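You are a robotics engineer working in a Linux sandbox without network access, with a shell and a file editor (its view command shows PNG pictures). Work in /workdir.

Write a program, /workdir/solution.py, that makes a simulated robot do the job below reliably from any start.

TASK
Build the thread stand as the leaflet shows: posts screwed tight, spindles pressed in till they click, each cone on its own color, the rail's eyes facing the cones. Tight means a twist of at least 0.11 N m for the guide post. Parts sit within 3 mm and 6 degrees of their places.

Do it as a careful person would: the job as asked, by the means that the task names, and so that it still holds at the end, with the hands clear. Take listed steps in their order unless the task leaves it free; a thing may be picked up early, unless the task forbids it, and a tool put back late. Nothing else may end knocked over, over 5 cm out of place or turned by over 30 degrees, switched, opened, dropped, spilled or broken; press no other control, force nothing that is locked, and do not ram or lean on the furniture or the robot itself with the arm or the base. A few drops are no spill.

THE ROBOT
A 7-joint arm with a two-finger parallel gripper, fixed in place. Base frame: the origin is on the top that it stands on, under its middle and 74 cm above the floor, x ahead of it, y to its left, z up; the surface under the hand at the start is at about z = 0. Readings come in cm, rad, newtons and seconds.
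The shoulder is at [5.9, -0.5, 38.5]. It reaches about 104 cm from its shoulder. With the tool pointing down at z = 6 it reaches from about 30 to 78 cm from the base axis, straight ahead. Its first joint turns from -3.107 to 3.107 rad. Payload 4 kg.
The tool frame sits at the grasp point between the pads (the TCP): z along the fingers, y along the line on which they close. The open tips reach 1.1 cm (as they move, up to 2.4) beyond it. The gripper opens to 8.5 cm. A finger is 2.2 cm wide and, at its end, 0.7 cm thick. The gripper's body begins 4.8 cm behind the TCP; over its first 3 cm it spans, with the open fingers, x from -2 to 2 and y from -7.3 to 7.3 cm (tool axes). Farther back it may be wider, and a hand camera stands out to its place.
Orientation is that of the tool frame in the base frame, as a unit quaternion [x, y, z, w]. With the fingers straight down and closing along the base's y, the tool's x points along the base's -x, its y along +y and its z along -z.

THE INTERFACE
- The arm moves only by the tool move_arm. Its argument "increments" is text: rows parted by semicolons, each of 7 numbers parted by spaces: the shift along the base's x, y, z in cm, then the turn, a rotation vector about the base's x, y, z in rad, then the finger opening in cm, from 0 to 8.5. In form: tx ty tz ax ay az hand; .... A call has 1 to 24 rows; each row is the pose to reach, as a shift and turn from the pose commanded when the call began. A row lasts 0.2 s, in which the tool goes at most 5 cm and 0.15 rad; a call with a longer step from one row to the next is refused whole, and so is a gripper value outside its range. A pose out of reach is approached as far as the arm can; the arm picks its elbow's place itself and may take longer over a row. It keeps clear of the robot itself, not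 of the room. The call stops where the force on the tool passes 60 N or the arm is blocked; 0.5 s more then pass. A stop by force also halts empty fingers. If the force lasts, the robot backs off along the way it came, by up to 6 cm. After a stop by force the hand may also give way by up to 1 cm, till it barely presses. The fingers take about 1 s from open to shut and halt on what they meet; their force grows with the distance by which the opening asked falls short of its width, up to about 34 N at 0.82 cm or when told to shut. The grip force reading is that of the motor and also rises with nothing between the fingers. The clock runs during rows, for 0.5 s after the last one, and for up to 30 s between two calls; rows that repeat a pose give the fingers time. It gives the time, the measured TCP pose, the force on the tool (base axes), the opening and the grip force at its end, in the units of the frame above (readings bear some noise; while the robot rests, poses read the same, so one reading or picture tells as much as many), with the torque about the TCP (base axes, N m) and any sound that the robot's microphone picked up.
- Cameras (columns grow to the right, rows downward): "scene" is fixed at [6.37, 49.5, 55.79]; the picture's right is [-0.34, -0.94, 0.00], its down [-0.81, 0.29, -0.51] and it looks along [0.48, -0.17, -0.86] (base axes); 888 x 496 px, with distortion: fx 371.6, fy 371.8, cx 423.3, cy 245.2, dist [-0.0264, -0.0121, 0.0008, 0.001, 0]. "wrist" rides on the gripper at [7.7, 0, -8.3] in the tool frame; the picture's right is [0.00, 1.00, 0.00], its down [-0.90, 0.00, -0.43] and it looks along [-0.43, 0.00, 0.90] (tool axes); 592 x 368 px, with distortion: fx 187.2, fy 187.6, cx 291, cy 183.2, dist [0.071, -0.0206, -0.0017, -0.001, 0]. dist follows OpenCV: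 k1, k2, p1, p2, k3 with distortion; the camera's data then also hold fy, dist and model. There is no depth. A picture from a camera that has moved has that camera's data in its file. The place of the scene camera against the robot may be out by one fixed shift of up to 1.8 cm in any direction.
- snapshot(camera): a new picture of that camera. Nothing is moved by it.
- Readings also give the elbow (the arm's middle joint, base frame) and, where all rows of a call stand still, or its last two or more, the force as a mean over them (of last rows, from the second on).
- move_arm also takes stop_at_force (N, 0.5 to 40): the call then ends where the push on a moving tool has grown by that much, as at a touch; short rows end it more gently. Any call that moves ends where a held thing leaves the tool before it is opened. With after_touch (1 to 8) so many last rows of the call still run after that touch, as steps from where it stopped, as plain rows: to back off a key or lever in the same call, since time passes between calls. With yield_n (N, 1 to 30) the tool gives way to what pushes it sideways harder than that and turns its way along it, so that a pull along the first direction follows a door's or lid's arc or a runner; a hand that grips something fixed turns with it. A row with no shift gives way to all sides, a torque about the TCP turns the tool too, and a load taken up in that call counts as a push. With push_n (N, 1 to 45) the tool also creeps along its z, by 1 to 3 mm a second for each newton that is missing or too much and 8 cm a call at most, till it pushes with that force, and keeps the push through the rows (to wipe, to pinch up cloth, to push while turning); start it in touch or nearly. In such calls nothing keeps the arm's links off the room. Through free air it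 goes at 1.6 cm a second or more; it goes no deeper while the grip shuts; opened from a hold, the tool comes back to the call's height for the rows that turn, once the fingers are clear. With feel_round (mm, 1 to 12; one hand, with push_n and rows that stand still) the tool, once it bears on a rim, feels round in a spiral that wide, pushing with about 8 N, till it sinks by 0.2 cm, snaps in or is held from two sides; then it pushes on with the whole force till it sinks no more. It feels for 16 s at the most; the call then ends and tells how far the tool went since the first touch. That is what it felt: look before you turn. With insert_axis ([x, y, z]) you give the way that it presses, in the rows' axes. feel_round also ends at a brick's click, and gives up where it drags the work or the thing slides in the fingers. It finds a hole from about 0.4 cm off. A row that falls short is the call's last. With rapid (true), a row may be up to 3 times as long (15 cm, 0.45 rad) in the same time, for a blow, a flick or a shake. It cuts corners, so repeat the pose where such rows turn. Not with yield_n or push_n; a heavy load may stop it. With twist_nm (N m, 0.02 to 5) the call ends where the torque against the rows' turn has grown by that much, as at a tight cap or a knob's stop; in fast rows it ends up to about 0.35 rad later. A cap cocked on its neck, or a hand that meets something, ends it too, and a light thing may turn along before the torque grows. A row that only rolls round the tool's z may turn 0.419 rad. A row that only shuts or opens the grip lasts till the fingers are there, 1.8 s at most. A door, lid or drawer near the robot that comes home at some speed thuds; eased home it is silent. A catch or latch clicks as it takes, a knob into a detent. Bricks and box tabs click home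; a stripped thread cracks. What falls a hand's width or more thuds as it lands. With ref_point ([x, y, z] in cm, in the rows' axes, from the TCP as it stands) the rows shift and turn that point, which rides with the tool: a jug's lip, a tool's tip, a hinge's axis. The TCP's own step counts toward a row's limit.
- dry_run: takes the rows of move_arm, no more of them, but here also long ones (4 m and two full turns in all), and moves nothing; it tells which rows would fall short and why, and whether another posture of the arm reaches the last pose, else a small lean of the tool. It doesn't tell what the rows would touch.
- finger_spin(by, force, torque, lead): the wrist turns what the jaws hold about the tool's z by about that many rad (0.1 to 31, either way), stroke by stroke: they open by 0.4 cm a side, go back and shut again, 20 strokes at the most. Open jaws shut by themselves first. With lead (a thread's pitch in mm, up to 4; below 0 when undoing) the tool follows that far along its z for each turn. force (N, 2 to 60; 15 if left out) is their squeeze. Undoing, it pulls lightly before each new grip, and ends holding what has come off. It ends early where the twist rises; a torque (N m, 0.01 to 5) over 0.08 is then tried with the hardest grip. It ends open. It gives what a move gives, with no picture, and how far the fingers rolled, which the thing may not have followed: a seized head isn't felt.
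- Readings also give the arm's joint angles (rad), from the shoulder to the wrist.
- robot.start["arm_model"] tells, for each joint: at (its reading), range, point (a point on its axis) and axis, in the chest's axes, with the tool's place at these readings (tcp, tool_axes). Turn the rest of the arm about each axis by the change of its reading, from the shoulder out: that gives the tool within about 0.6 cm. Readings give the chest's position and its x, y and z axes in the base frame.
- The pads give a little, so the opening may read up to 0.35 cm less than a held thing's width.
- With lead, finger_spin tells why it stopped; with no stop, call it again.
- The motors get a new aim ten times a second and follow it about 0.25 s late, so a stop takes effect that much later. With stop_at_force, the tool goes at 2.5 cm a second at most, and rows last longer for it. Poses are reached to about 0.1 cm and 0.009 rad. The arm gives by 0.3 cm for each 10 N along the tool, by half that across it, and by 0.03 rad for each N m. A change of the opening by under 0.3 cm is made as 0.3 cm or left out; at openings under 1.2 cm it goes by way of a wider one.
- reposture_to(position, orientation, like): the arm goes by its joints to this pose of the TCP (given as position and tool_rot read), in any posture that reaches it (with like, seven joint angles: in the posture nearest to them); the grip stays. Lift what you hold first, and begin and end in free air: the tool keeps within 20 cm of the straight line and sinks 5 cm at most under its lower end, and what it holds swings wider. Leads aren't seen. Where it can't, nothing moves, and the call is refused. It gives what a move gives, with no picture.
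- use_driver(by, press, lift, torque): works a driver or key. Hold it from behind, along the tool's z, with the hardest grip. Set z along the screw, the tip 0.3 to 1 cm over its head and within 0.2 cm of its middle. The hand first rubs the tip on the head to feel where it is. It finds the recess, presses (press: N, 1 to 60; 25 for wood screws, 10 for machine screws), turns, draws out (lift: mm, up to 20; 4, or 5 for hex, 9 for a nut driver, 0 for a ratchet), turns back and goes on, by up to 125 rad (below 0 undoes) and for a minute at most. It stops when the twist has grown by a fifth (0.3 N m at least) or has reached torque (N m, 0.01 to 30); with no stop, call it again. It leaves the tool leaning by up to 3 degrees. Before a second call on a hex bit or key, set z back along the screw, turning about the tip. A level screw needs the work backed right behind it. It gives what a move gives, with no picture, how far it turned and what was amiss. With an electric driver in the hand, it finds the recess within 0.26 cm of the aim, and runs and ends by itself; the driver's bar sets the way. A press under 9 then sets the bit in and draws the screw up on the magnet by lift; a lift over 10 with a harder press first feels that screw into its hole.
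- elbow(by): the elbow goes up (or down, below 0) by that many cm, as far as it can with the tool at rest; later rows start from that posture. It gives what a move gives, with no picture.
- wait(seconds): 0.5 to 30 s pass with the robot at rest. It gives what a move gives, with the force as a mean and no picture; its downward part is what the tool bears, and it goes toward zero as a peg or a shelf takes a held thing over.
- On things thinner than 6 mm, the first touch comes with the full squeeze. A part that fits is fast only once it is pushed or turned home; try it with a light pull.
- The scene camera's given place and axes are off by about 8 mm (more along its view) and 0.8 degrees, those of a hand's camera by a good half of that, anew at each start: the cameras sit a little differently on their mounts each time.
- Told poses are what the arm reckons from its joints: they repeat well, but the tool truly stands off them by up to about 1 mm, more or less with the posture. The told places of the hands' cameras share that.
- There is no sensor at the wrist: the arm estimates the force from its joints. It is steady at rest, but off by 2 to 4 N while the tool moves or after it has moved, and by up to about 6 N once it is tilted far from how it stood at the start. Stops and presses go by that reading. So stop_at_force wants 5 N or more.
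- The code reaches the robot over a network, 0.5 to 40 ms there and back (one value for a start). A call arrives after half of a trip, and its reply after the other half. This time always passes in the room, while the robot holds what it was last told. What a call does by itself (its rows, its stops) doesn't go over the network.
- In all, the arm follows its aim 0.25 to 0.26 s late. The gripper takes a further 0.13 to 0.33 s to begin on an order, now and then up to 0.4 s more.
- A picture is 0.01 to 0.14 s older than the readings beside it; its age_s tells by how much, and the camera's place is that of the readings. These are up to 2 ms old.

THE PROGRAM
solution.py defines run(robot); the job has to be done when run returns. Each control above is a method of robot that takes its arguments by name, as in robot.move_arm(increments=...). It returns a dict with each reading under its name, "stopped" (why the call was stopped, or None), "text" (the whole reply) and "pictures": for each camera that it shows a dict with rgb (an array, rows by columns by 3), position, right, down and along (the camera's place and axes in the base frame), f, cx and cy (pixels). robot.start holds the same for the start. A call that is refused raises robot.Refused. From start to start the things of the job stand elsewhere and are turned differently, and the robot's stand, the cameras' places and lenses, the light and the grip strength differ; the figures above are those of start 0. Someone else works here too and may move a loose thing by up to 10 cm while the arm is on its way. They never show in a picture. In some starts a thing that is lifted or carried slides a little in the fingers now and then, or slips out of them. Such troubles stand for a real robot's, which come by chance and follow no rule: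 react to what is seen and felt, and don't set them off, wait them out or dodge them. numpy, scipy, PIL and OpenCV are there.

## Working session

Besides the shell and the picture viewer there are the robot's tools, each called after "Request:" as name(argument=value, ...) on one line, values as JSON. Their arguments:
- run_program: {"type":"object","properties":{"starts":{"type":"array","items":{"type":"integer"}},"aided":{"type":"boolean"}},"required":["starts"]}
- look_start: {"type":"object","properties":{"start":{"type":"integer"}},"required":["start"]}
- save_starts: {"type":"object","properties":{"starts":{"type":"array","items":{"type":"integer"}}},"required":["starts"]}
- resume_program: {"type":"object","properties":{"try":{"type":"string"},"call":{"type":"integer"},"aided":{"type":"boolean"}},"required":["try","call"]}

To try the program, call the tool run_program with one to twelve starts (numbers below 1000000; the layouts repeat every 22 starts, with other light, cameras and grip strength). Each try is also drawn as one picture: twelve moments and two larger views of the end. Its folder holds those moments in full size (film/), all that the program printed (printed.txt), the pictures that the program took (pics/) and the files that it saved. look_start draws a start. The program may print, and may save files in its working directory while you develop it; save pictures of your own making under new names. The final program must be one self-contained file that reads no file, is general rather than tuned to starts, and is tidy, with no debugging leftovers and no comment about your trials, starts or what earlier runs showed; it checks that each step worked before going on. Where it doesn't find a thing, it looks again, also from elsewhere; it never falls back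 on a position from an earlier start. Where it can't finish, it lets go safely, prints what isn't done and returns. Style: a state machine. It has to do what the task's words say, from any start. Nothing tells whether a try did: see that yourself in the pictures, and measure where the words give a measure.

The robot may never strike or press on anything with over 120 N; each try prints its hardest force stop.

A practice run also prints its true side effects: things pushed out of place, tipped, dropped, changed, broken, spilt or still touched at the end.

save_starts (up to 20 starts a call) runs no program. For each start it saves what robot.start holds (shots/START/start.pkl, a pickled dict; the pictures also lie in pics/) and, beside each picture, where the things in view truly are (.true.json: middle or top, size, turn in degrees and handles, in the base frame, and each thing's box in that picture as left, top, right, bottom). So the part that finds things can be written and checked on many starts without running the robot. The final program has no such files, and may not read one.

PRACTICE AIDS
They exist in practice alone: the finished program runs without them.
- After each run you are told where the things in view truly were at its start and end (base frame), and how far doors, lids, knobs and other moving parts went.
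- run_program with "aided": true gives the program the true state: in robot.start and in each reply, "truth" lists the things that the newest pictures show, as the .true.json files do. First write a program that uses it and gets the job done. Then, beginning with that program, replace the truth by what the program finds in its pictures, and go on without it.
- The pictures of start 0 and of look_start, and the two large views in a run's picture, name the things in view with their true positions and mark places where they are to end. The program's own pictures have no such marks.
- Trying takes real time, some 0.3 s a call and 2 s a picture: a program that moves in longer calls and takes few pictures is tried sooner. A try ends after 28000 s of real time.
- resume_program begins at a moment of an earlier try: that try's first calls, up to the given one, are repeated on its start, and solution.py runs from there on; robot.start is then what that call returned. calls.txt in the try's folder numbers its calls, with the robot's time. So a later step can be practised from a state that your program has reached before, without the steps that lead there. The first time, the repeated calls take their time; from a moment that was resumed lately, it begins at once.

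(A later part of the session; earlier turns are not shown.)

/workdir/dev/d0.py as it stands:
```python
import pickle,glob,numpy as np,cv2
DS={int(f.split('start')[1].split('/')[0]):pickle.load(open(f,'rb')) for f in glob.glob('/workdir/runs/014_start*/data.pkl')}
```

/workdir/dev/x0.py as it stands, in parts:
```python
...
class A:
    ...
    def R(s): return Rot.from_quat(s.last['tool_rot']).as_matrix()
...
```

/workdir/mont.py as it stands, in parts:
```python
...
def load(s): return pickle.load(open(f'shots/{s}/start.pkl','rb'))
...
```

```bash
mkdir -p /workdir/src; cd /workdir; cat > src/10_geometry.py <<'E'
"""Builds the thread stand: posts, spindles, cones, pincushion, rail.

Lengths are in cm, angles in rad, forces in N, all in the robot's base frame.
"""
import cv2
import numpy as np
from scipy.ndimage import gaussian_filter1d, map_coordinates
from scipy.optimize import least_squares
from scipy.spatial.transform import Rotation

# ---------------------------------------------------------------- geometry

UP = np.array([0.0, 0.0, 1.0])
DEG = np.pi / 180


def unit(v):
    return v / (np.linalg.norm(v, axis=-1, keepdims=True) + 1e-12)


def wrap(angle):
    return (angle + np.pi) % (2 * np.pi) - np.pi


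def rot(vector):
    return cv2.Rodrigues(np.asarray(vector, float))[0]


def rotvec(matrix):
    return Rotation.from_matrix(matrix).as_rotvec()


def heading(angle):
    return np.array([np.cos(angle), np.sin(angle), 0.0])


def bearing(vector):
    return np.arctan2(vector[1], vector[0])


def angle_between(a, b):
    return np.arccos(np.clip(unit(a) @ unit(b), -1, 1))


def swing(a, b):
    """The shortest rotation that takes direction a to direction b."""
    return rot(unit(np.cross(a, b) + [1e-9, 0, 0]) * angle_between(a, b))


def at_height(point, z):
    return np.array([point[0], point[1], z])


def circle(x, y, z, radius, count):
    """Points on a level circle, and its tangents there."""
    t = np.linspace(0, 2 * np.pi, count, endpoint=False)
    return (np.c_[x + radius * np.cos(t), y + radius * np.sin(t), z + 0 * t],
            np.c_[-np.sin(t), np.cos(t), 0 * t])


def grid(*axes):
    return np.stack(np.meshgrid(*axes, indexing="ij"), -1).reshape(-1, len(axes))


class Pose:
    def __init__(self, p, R=np.eye(3)):
        self.p, self.R = np.array(p, float), np.array(R, float)

    def __call__(self, points):
        return np.asarray(points, float) @ self.R.T + self.p

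    def __matmul__(self, other):
        return Pose(self(other.p), self.R @ other.R)

    def local(self, points):
        return (np.asarray(points, float) - self.p) @ self.R

    def inverse(self):
        return Pose(-self.p @ self.R, self.R.T)

    def shifted(self, shift):
        return Pose(self.p + shift, self.R)

    def nudged(self, step):
        """Shifted by step[:3] and turned by step[3:], both in its own axes."""
        return Pose(self(step[:3]), self.R @ rot(step[3:6]))

    @property
    def axis(self):
        return self.R[:, 2]

    @property
    def yaw(self):
        return bearing(self.R[:, 0])


def level(point, yaw=0.0):
    return Pose(point, rot(yaw * UP))

E
cat > /tmp/b.py <<'E'
import sys,time; sys.path.insert(0,'dev')
from d0 import *
exec(open('src/10_geometry.py').read())
np.set_printoptions(suppress=True,precision=3,linewidth=200)
class View:
    def __init__(s,pic,mount=np.zeros(7)):
        s.rgb=pic['rgb'].astype(np.float32)
        u,_,vt=np.linalg.svd(np.column_stack([pic['right'],pic['down'],pic['along']]))
        s.told=Pose(pic['position'],u@vt); s.f=np.array([pic['f'],pic['fy']]); s.c=np.array([pic['cx'],pic['cy']]); s.d=pic['dist']; s.set(mount)
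    def set(s,m):
        s.pose=s.told.nudged(m); s.m=m
    def project(s,P):
        q=s.pose.local(P); z=np.maximum(q[...,2],1e-3); x=q[...,0]/z; y=q[...,1]/z; r=x*x+y*y; k1,k2,p1,p2=s.d[:4]
        m=np.r_[s.m,np.zeros(6)]
        k1=k1+m[9];k2=k2+m[10]
        ok=r<3.3; r=np.minimum(r,3.3); g=1+k1*r+k2*r*r
        px=np.stack([x*g+2*p1*x*y+p2*(r+2*x*x),y*g+p1*(r+2*y*y)+2*p2*x*y],-1)*s.f*(1+m[6])+s.c+m[7:9]
        h,w=s.rgb.shape[:2]
        return px,ok&(px[...,0]>4)&(px[...,0]<w-5)&(px[...,1]>4)&(px[...,1]<h-5)
def snap(v,px,n,L):
    t=np.arange(-L-2,L+2.01,.25); q=px[:,None]+t[None,:,None]*n[:,None]
    pr=cv2.remap(v.rgb,q[...,0].astype(np.float32),q[...,1].astype(np.float32),cv2.INTER_LINEAR)
    g=np.linalg.norm(gaussian_filter1d(pr,3,axis=1,order=1,mode='nearest'),axis=-1)*4
    i=np.clip((g*(abs(t)<=L)).argmax(1),1,len(t)-2); k=np.arange(len(px)); a,b,c=g[k,i-1],g[k,i],g[k,i+1]
    o=t[i]+.25*np.clip(.5*(a-c)/(a-2*b+c-1e-9),-1,1)
    return px+o[:,None]*n,(b>5)&(abs(o)<L-.4)&(pr.max(-1).min(1)>70)
def model(g):
    C=[circle(k*g[0],0,0,r,40) for k in(-1,0,1) for r in g[1:3]]
    return np.vstack([c[0] for c in C]),np.vstack([c[1] for c in C])
out={}
for s,d in sorted(DS.items()):
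    b=[t for v in d['views'] for t in v['truth'] if 'base' in t['name']][0]
    B=level([*b['centre'][:2],3.9],b['yaw']*DEG)@Pose([-3.65,-2.4,0])
    vs=[View(v['pic']) for v in d['views']]
    for name,free in (('z',[0,1,2,3,4,5,11,12,13,14,15,16,17]),('zf',[0,1,2,3,4,5,6,11,12,13,14,15,16,17]),('all',list(range(18)))):
        x=np.r_[np.zeros(11),B.p,B.yaw,8.22,2.115,3.47]
        for L in (8,5,3,2,2):
            obs=[]
            for v in vs:
                v.set(x[:11]); P,T=model(x[15:]); Q=level(x[11:14],x[14]); px,ok=v.project(Q(P)); t=unit(v.project(Q(P+.01*T))[0]-px); n=np.c_[t[:,1],-t[:,0]]
                e,o2=snap(v,px,n,L if np.linalg.norm(v.pose.p-B.p)<27 else min(L,3)); obs.append((e,n,ok&o2))
            def res(y):
                xx=x.copy(); xx[free]=y; r=[]; P=level(xx[11:14],xx[14])(model(xx[15:])[0])
                for v,(e,n,ok) in zip(vs,obs):
                    v.set(xx[:11]); r.append(((v.project(P[ok])[0]-e[ok])*n[ok]).sum(1))
                return np.concatenate(r+[(xx[:11]/[.5,.5,.5,.01,.01,.01,.02,2,2,.01,.01])*.3])
            x[free]=least_squares(res,x[free],loss='cauchy',f_scale=.15*L,x_scale='jac').x
        r=res(x[free]); print(s,name,x[:11],'dB',x[11:14]-B.p,round(wrap(x[14]-B.yaw)/DEG,2),x[15:],len(r),round(np.median(abs(r)),3))
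        out[s,name]=x
pickle.dump(out,open('/tmp/ba.pkl','wb'))
E
time python3 /tmp/b.py
```

```text
0 z [ 0.038  0.003  0.271 -0.002  0.007  0.002  0.     0.     0.     0.     0.   ] dB [ 0.03  -0.421 -0.144] 0.54 [8.181 2.106 3.465] 2465 0.171
0 zf [ 0.053  0.004  0.166 -0.002  0.006  0.002  0.005  0.     0.     0.     0.   ] dB [ 0.031 -0.422 -0.153] 0.53 [8.192 2.108 3.468] 2465 0.162
0 all [ 0.028  0.01   0.054 -0.004  0.005  0.002  0.008 -0.464  0.462  0.005 -0.007] dB [ 0.034 -0.422 -0.16 ] 0.5 [8.199 2.109 3.471] 2465 0.158
1 z [-0.078 -0.262 -0.785 -0.005 -0.008 -0.     0.     0.     0.     0.     0.   ] dB [-0.187  0.268 -0.055] 0.26 [8.192 2.101 3.478] 2774 0.11
1 zf [-0.079 -0.259 -0.862 -0.005 -0.008 -0.     0.003  0.     0.     0.     0.   ] dB [-0.188  0.267 -0.054] 0.27 [8.198 2.103 3.48 ] 2773 0.109
1 all [-0.099 -0.265 -0.836 -0.005 -0.008 -0.     0.001 -0.197 -0.074  0.001 -0.   ] dB [-0.189  0.268 -0.052] 0.26 [8.196 2.103 3.479] 2774 0.103
2 z [ 0.107 -0.243  0.005 -0.001  0.006  0.004  0.     0.     0.     0.     0.   ] dB [-0.26   0.211 -0.085] 0.48 [8.175 2.096 3.471] 2776 0.145
2 zf [ 0.106 -0.24  -0.161 -0.002  0.006  0.004  0.005  0.     0.     0.     0.   ] dB [-0.258  0.204 -0.055] 0.47 [8.184 2.098 3.475] 2785 0.143
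2 all [ 0.082 -0.24  -0.132 -0.003  0.006  0.005  0.004 -0.301  0.223 -0.001  0.001] dB [-0.26   0.208 -0.079] 0.47 [8.183 2.098 3.475] 2782 0.139
8 z [ 0.022 -0.454  0.37  -0.007 -0.001 -0.003  0.     0.     0.     0.     0.   ] dB [-0.133  0.301 -0.006] -0.44 [8.188 2.104 3.47 ] 2709 0.122
8 zf [ 0.022 -0.454  0.367 -0.007 -0.001 -0.003  0.     0.     0.     0.     0.   ] dB [-0.133  0.301 -0.006] -0.44 [8.189 2.104 3.47 ] 2709 0.122
8 all [-0.012 -0.462  0.381 -0.006 -0.002 -0.003 -0.002 -0.547 -0.143  0.003 -0.001] dB [-0.134  0.301 -0.005] -0.43 [8.189 2.105 3.471] 2706 0.111
12 z [ 0.019 -0.078 -0.248 -0.008 -0.008 -0.002  0.     0.     0.     0.     0.   ] dB [-0.016  0.285 -0.007] 0.17 [8.203 2.11  3.467] 2647 0.169
12 zf [ 0.02  -0.079 -0.218 -0.008 -0.008 -0.002 -0.001  0.     0.     0.     0.   ] dB [-0.016  0.285 -0.006] 0.16 [8.2   2.109 3.466] 2648 0.167
12 all [-0.016 -0.084 -0.213 -0.008 -0.01  -0.002 -0.002 -0.571 -0.217  0.002 -0.001] dB [-0.018  0.284  0.   ] 0.17 [8.201 2.11  3.466] 2648 0.161
15 z [ 0.169 -0.043 -0.171 -0.001  0.     0.003  0.     0.     0.     0.     0.   ] dB [ 0.086  0.331 -0.02 ] 0.43 [8.203 2.104 3.477] 2794 0.157
15 zf [ 0.167 -0.037 -0.23  -0.001  0.     0.003  0.002  0.     0.     0.     0.   ] dB [ 0.086  0.33  -0.026] 0.43 [8.21  2.106 3.48 ] 2793 0.152
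15 all [ 0.141 -0.054 -0.109  0.003  0.     0.003 -0.003 -0.237 -0.79   0.002 -0.   ] dB [ 0.084  0.328 -0.019] 0.43 [8.205 2.106 3.478] 2792 0.138
17 z [-0.238  0.164  0.025 -0.004  0.    -0.001  0.     0.     0.     0.     0.   ] dB [-0.342  0.256  0.016] -0.33 [8.195 2.104 3.477] 2788 0.122
17 zf [-0.24   0.17  -0.033 -0.004  0.001 -0.001  0.002  0.     0.     0.     0.   ] dB [-0.343  0.255  0.011] -0.33 [8.201 2.105 3.479] 2787 0.122
17 all [-0.279  0.162  0.002 -0.003 -0.001 -0.001  0.001 -0.666 -0.252 -0.001  0.   ] dB [-0.344  0.254  0.011] -0.34 [8.202 2.106 3.48 ] 2786 0.109
18 z [ 0.321 -0.225  0.233 -0.008  0.003 -0.     0.     0.     0.     0.     0.   ] dB [ 0.336 -0.54  -0.189] -0.24 [8.218 2.116 3.48 ] 1335 0.36
18 zf [ 0.349 -0.251  0.871 -0.007  0.001  0.    -0.022  0.     0.     0.     0.   ] dB [ 0.366 -0.53  -0.182] -0.12 [8.241 2.119 3.48 ] 1341 0.336
18 all [ 0.112 -0.275  0.218 -0.024 -0.01   0.009  0.006 -4.242  3.049  0.004 -0.001] dB [ 0.296 -0.538 -0.239] -0.48 [8.184 2.107 3.458] 1367 0.33
23 z [-0.118 -0.665 -0.206 -0.007 -0.001  0.007  0.     0.     0.     0.     0.   ] dB [-0.24   0.321 -0.047] 0.29 [8.184 2.102 3.467] 2794 0.132
23 zf [-0.12  -0.664 -0.264 -0.007 -0.001  0.007  0.002  0.     0.     0.     0.   ] dB [-0.24   0.32  -0.053] 0.29 [8.19  2.104 3.469] 2794 0.129
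23 all [-0.147 -0.664 -0.288 -0.008 -0.002  0.007  0.002 -0.397  0.215  0.001 -0.   ] dB [-0.239  0.321 -0.054] 0.29 [8.19  2.104 3.469] 2794 0.123
26 z [ 0.209  0.091 -0.33  -0.002  0.003 -0.     0.     0.     0.     0.     0.   ] dB [-0.303  0.366 -0.049] 0.07 [8.178 2.107 3.461] 2612 0.143
26 zf [ 0.209  0.098 -0.409 -0.002  0.002 -0.     0.003  0.     0.     0.     0.   ] dB [-0.304  0.366 -0.054] 0.08 [8.186 2.108 3.464] 2609 0.144
26 all [ 0.186  0.094 -0.439 -0.003  0.001  0.     0.005 -0.475  0.155 -0.003  0.003] dB [-0.304  0.366 -0.054] 0.07 [8.188 2.108 3.464] 2612 0.139
31 z [ 0.178  0.215  0.063 -0.006  0.005  0.013  0.     0.     0.     0.     0.   ] dB [-0.214  0.286 -0.055] -0.02 [8.196 2.11  3.471] 2712 0.172
31 zf [ 0.179  0.215  0.026 -0.006  0.005  0.013  0.002  0.     0.     0.     0.   ] dB [-0.214  0.285 -0.064] -0.03 [8.199 2.111 3.472] 2712 0.173
31 all [ 0.137  0.185  0.196 -0.002  0.005  0.013 -0.003 -0.35  -1.129 -0.006  0.005] dB [-0.214  0.285 -0.065] -0.03 [8.196 2.109 3.469] 2678 0.156
33 z [-0.026  0.221 -0.205  0.003  0.007  0.006  0.     0.     0.     0.     0.   ] dB [-0.005  0.316 -0.028] 0.26 [8.188 2.102 3.476] 2756 0.106
33 zf [-0.03   0.224 -0.268  0.003  0.007  0.006  0.002  0.     0.     0.     0.   ] dB [-0.005  0.315 -0.035] 0.27 [8.195 2.103 3.478] 2755 0.103
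33 all [-0.062  0.221 -0.239  0.003  0.007  0.006  0.004 -0.271  0.089 -0.018  0.021] dB [-0.005  0.316 -0.032] 0.26 [8.193 2.103 3.477] 2688 0.104
real	0m31.082s
user	0m59.786s
sys	0m0.410s
```

```bash
cd /workdir; cat > /tmp/a.py <<'E'
import sys; sys.path.insert(0,'dev')
from d0 import *
for s,d in sorted(DS.items()):
    seen=[]
    for i,v in enumerate([d['start']]+d['views']):
        for t in v['truth']:
            k=(t['name'],tuple(t['centre']))
            if k not in seen: seen.append(k)
    from collections import Counter
    print(s,dict(Counter(k[0][-7:] for k in seen)),[k[1] for k in seen if 'base' in k[0]])
print([t for v in DS[18]['views'] for t in v['truth'] if 'project' in t['name']][:1])
E
python3 /tmp/a.py
```

```text
0 {'nd base': 1, 'ng cone': 3, 'de rail': 1, 'cushion': 1, 'spindle': 3, 'de post': 2, ' weight': 1, 't board': 1, 'leaflet': 1} [(35.4, 42.1, 3.2)]
1 {'nd base': 1, 'ng cone': 3, 'de rail': 1, 'cushion': 1, 'spindle': 3, 'de post': 2, 't board': 1, 'leaflet': 1} [(37.4, 40.5, 3.2)]
2 {'nd base': 1, 'ng cone': 3, 'de rail': 1, 'cushion': 1, 'spindle': 3, 'de post': 2, 'leaflet': 1, 't board': 1} [(48.3, 36.3, 3.2)]
8 {'nd base': 1, 'ng cone': 3, 'de rail': 1, 'cushion': 1, 'spindle': 3, 'de post': 2, 'leaflet': 1, 't board': 1} [(32.8, 45.2, 3.2)]
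12 {'nd base': 1, 'ng cone': 3, 'de rail': 1, 'cushion': 1, 'spindle': 3, 'de post': 2, 'ss form': 1, 't board': 1, 'leaflet': 1} [(33.2, 44.6, 3.2)]
15 {'nd base': 1, 'ng cone': 3, 'de rail': 1, 'cushion': 1, 'spindle': 3, 'de post': 2, ' weight': 1, 't-shirt': 1, 'leaflet': 1, 't board': 1} [(46.1, 40.0, 3.2)]
17 {'nd base': 1, 'ng cone': 3, 'de rail': 1, 'cushion': 1, 'spindle': 3, 'de post': 2, 't board': 1, 'leaflet': 1} [(43.3, 37.1, 3.2)]
18 {'nd base': 1, 'ng cone': 3, 'de rail': 1, 'cushion': 1, 'spindle': 3, 'de post': 2, 'leaflet': 1, 't board': 1} [(45.9, 38.3, 3.2)]
23 {'nd base': 1, 'ng cone': 3, 'de rail': 1, 'cushion': 1, 'spindle': 3, 'de post': 2, 't board': 1, 'leaflet': 1} [(37.4, 40.6, 3.2)]
26 {'nd base': 1, 'ng cone': 3, 'de rail': 1, 'cushion': 1, 'spindle': 3, 'de post': 2, 'leaflet': 1, 't board': 1} [(31.8, 44.6, 3.2)]
31 {'nd base': 1, 'ng cone': 3, 'de rail': 1, 'cushion': 1, 'spindle': 3, 'de post': 2, 't board': 1, 'leaflet': 1} [(37.1, 46.3, 3.2)]
33 {'nd base': 1, 'ng cone': 3, 'de rail': 1, 'cushion': 1, 'spindle': 3, 'de post': 2, 'leaflet': 1, 't board': 1} [(47.3, 31.6, 3.2)]
[{'name': 'thread stand project board', 'centre': [49.0, 41.6, 1.4], 'size': [88.0, 38.0, 2.7], 'yaw': 136.0, 'tilt': 0, 'foot_top_z': [0.0, 2.7]}]
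```

```bash
cd /workdir; cat > /tmp/c.py <<'E'
src=open('/tmp/b.py').read(); exec(src[:src.index('out={}')])
ba=pickle.load(open('/tmp/ba.pkl','rb'))
def side(v,c,z0,z1,w,s=30):
    c=np.array([c[0],c[1],0.]); u=unit(np.cross(UP,v.pose.p-c))
    a,b=np.meshgrid((np.arange(int(w*s))-w*s/2)/s,z1-np.arange(int((z1-z0)*s))/s)
    q=v.project(c+a[...,None]*u+b[...,None]*UP)[0].astype(np.float32); im=cv2.remap(v.rgb,q[...,0],q[...,1],cv2.INTER_CUBIC)
    for k in range(int(np.ceil(z0)),int(z1)+1):
        r=min(int((z1-k-1.3)*s),len(im)-1)
        if r>=0: im[r,:8]=(255,0,0); im[r,::6]=(255,0,0); cv2.putText(im,str(k),(8,r+4),0,.35,(255,0,0),1)
    for k in range(-int(w/2),int(w/2)+1): im[::6,min(int(w*s/2+k*s),im.shape[1]-1)]=(0,255,0)
    return im
ims=[]
for name,w in (('guide post',4),('cone spindle',4),('quilting cone',7),('round pincushion',7)):
    c=[]
    for s,d in DS.items():
        if s in (18,12,23): continue
        for vv in d['views']:
            v=View(vv['pic'],ba[s,'z'][:11])
            for t in vv['truth']:
                if t['name']==name and t['tilt']<2:
                    P=np.array([[*t['centre'][:2],z] for z in (0,t['foot_top_z'][1]+1)]); px,ok=v.project(P)
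                    if ok.all() and (px[:,1]<215).all():
                        e=v.pose.p-t['centre']; c.append((np.linalg.norm(e)/(np.hypot(*e[:2])/np.linalg.norm(e))**1.5,s,v,t))
    c.sort(key=lambda x:x[0])
    for _,s,v,t in c[:2]: ims.append(side(v,t['centre'],-1,19,w)); e=v.pose.p-t['centre']; print(name,s,e)
cv2.imwrite('v/a.png',np.clip(np.hstack(ims),0,255)[:,:,::-1])
E
python3 /tmp/c.py
```

```text
guide post 8 [-24.092  23.85   30.453]
guide post 2 [-17.42   30.455  30.921]
cone spindle 17 [-19.381   7.859  17.386]
cone spindle 33 [-18.118   8.132  17.597]
quilting cone 2 [-27.989 -13.377  31.773]
quilting cone 17 [-25.586 -15.954  31.698]
round pincushion 31 [ 39.174 -31.733  32.464]
round pincushion 8 [ 21.078 -39.245  36.525][ WARN:0@0.575] global loadsave.cpp:1063 imwrite_ Unsupported depth image for selected encoder is fallbacked to CV_8U.
```

View /workdir/v/a.png

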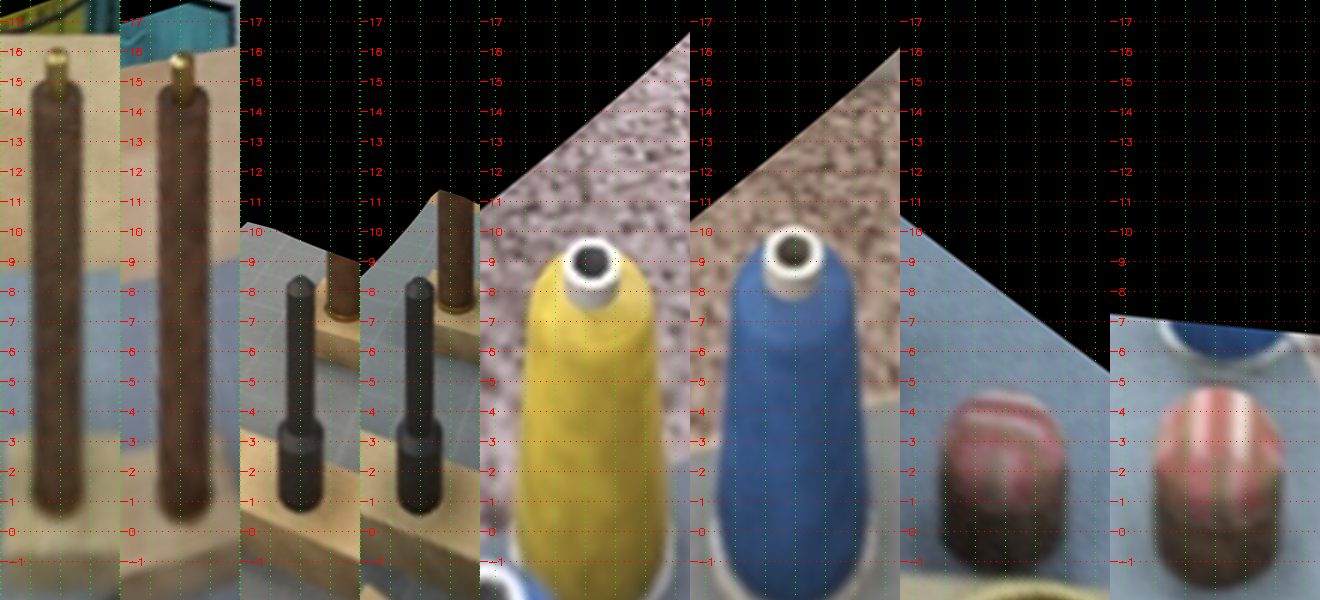

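```bash
cd /workdir; cat > /tmp/c.py <<'E'
src=open('/tmp/b.py').read(); exec(src[:src.index('out={}')])
ba=pickle.load(open('/tmp/ba.pkl','rb'))
from collections import defaultdict
S=defaultdict(list); rng=np.random.default_rng(0)
def samp(v,P):
    px,ok=v.project(P); ok&=px[:,1]<215; px=px[ok].round().astype(int); return v.rgb[px[:,1],px[:,0]]
def lathe(v,t,h0,h1,r,n=40):
    c=np.array([*t['centre'][:2],t['foot_top_z'][0]]); a=bearing(v.pose.p-c)+rng.uniform(-.9,.9,n)
    return samp(v,c+np.c_[r*np.cos(a),r*np.sin(a),rng.uniform(h0,h1,n)])
for s,d in DS.items():
    if s==18: continue
    x=ba[s,'z']; B=level(x[11:14],x[14]); T={}
    for vv in d['views']:
        for t in vv['truth']: T[t['name'],tuple(t['centre'])]=t
    m=[t for t in T.values() if 'project' in t['name']][0]; M=level([*m['centre'][:2],1.3],m['yaw']*DEG)
    mats=[]
    for vv in d['views']:
        v=View(vv['pic'],x[:11]); mat=np.median(samp(v,M(grid(np.arange(-42,42,1.),np.arange(-17,17,1.),[0]))),0); mats.append(mat)
        def add(k,c):
            if len(c): S[k].append(np.c_[c*np.array([128,128,128])/mat,np.full(len(c),s)])
        add('mat',samp(v,M(grid(np.arange(-20,20,1.5),np.arange(-17,17,3.),[0])))[:0]); add('mat',samp(v,B(grid(np.arange(-10,18,1.5),[-5.5,10.5],[-2.6]))))
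        add('wood',samp(v,B(grid(np.arange(-8,8,1.),[4.5,6,8],[0])))); add('table',samp(v,M(grid([-47,-52,47,52],np.arange(-15,15,3.),[-1.3]))))
        add('carpet',samp(v,M(grid(np.arange(-20,20,2.),[-25,-30],[-1.3]))))
        for k,n in((-1,'ringpink'),(0,'ringyellow'),(1,'ringblue')): add(n,samp(v,B(circle(8.2*k,0,0,2.8,16)[0])))
        add('grip',v.rgb[[340,350,330,300,280,345],[290,250,100,140,430,520]])
        for t in T.values():
            if t.get('tilt',0)>2: continue
            if t['name']=='guide post': add('post',lathe(v,t,4,13,.9,10))
            if t['name']=='cone spindle': add('spindle',lathe(v,t,3.5,7.5,.5,8))
            if t['name']=='round pincushion': add('foot',lathe(v,t,.4,1.6,2.2,10)); add('dome',lathe(v,t,3,3.8,1.3,20))
            if t['name']=='quilting cone':
                c=lathe(v,t,1,7,2.3)
                if len(c):
                    q=np.median(c,0)/mat; add('blue' if q[2]>1.3*q[0] else 'pink' if q[2]>.75*q[1] else 'yellow',c)
            if t['name']=='thread guide rail':
                Q=level([*t['centre'][:2],2.6],t['yaw']*DEG); c=samp(v,Q(grid(np.arange(-8,8,1.),[-1.05,1.05],[0]))); c=c[c[:,1]/mat[1]>1.3*c[:,0]/mat[0]]; add('teal',c)
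    print(s,np.array(mats).min(0),np.array(mats).max(0),np.std(np.log(np.array(mats)[:,[0,2]]/np.array(mats)[:,1:2]),0))
S={k:np.vstack(v) for k,v in S.items()}; pickle.dump(S,open('/tmp/col.pkl','wb'))
im=np.full((700,1400,3),255,np.uint8)
cols=dict(mat=(128,128,128),wood=(0,165,255),table=(100,200,255),carpet=(200,160,200),ringpink=(255,0,255),ringyellow=(0,220,220),ringblue=(255,200,0),grip=(0,0,0),post=(20,70,130),spindle=(60,60,0),foot=(0,120,0),dome=(0,0,255),blue=(255,0,0),pink=(160,0,200),yellow=(0,160,160),teal=(160,200,0))
for i,(k,c) in enumerate(S.items()):
    L=np.log(c[:,:3]+10); a=L[:,0]-L[:,1]; b=L[:,2]-L[:,1]; l=L.mean(1)-np.log(138)
    print(f'{k:10s}',len(c),np.median(c[:,:3],0).round(),np.percentile(a,[5,50,95]).round(2),np.percentile(b,[5,50,95]).round(2),np.percentile(l,[5,50,95]).round(2))
    for j in rng.choice(len(c),500):
        cv2.circle(im,(int(350+a[j]*280),int(300-b[j]*280)),1,cols[k],-1); cv2.circle(im,(int(1050+(a[j]-b[j])*220),int(200-l[j]*250)),1,cols[k],-1)
    cv2.putText(im,k,(5,15+14*i),0,.45,cols[k],1)
cv2.imwrite('v/a.png',im)
E
python3 /tmp/c.py
```

```text
1 [144. 142. 134.] [162. 165. 164.] [0.009 0.051]
17 [146. 146. 131.] [166. 168. 152.] [0.006 0.049]
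8 [127. 140. 139.] [153. 166. 169.] [0.023 0.046]
23 [181. 187. 166.] [224.  234.5 217. ] [0.013 0.05 ]
2 [133. 141. 139.] [158. 168. 167.] [0.015 0.053]
31 [112. 125. 130.] [138. 162. 183.] [0.015 0.05 ]
33 [120. 126. 112.] [143. 151. 150.] [0.009 0.047]
15 [165. 161. 150.] [189. 184. 187.] [0.021 0.053]
0 [109. 115. 107.] [144. 140. 143.] [0.061 0.048]
12 [149. 153. 149.] [179. 189. 178.] [0.011 0.052]
26 [122. 129. 115.] [136. 141. 137.] [0.011 0.056]
mat        3366 [104. 104. 111.] [-0.03  0.01  0.09] [-0.08  0.07  0.15] [-0.41 -0.17 -0.04]
wood       4627 [174. 145. 114.] [0.11 0.18 0.21] [-0.28 -0.21 -0.15] [0.03 0.1  0.17]
table      1216 [179. 148. 117.] [0.04 0.19 0.24] [-0.28 -0.22 -0.14] [-0.23  0.12  0.27]
carpet     2203 [133. 113. 111.] [0.12 0.16 0.19] [-0.09 -0.03  0.08] [-0.34 -0.07  0.12]
ringpink   1644 [190.  84. 137.] [0.6  0.76 0.82] [0.37 0.45 0.53] [-0.05  0.01  0.07]
ringyellow 1638 [204. 174.  79.] [0.03 0.15 0.19] [-0.83 -0.73 -0.51] [0.02 0.09 0.15]
ringblue   1589 [ 73. 103. 166.] [-0.37 -0.31 -0.25] [0.35 0.43 0.51] [-0.24 -0.16 -0.06]
grip       792 [37. 35. 36.] [-0.01  0.04  0.14] [-0.11  0.02  0.11] [-1.67 -1.1   0.06]
blue       1493 [41. 62. 98.] [-0.4  -0.34 -0.21] [0.29 0.4  0.47] [-0.83 -0.63 -0.37]
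teal       1517 [ 96. 159. 166.] [-0.54 -0.47 -0.38] [-0.03  0.04  0.13] [-0.58  0.06  0.12]
spindle    1396 [51. 47. 46.] [-0.01  0.06  0.12] [-0.12 -0.01  0.09] [-1.14 -0.87 -0.48]
post       842 [85. 64. 50.] [0.17 0.24 0.33] [-0.29 -0.22 -0.11] [-0.94 -0.62 -0.26]
yellow     1235 [154. 128.  49.] [0.11 0.18 0.22] [-0.95 -0.85 -0.56] [-0.48 -0.22 -0.02]
foot       321 [51. 39. 32.] [0.1  0.25 0.3 ] [-0.22 -0.14 -0.02] [-1.27 -1.02 -0.44]
dome       591 [154. 102.  90.] [0.23 0.38 0.52] [-0.18 -0.1  -0.01] [-0.3  -0.12  0.14]
pink       1120 [127.  50.  78.] [0.69 0.83 0.88] [0.3  0.39 0.47] [-0.66 -0.43 -0.16]
```

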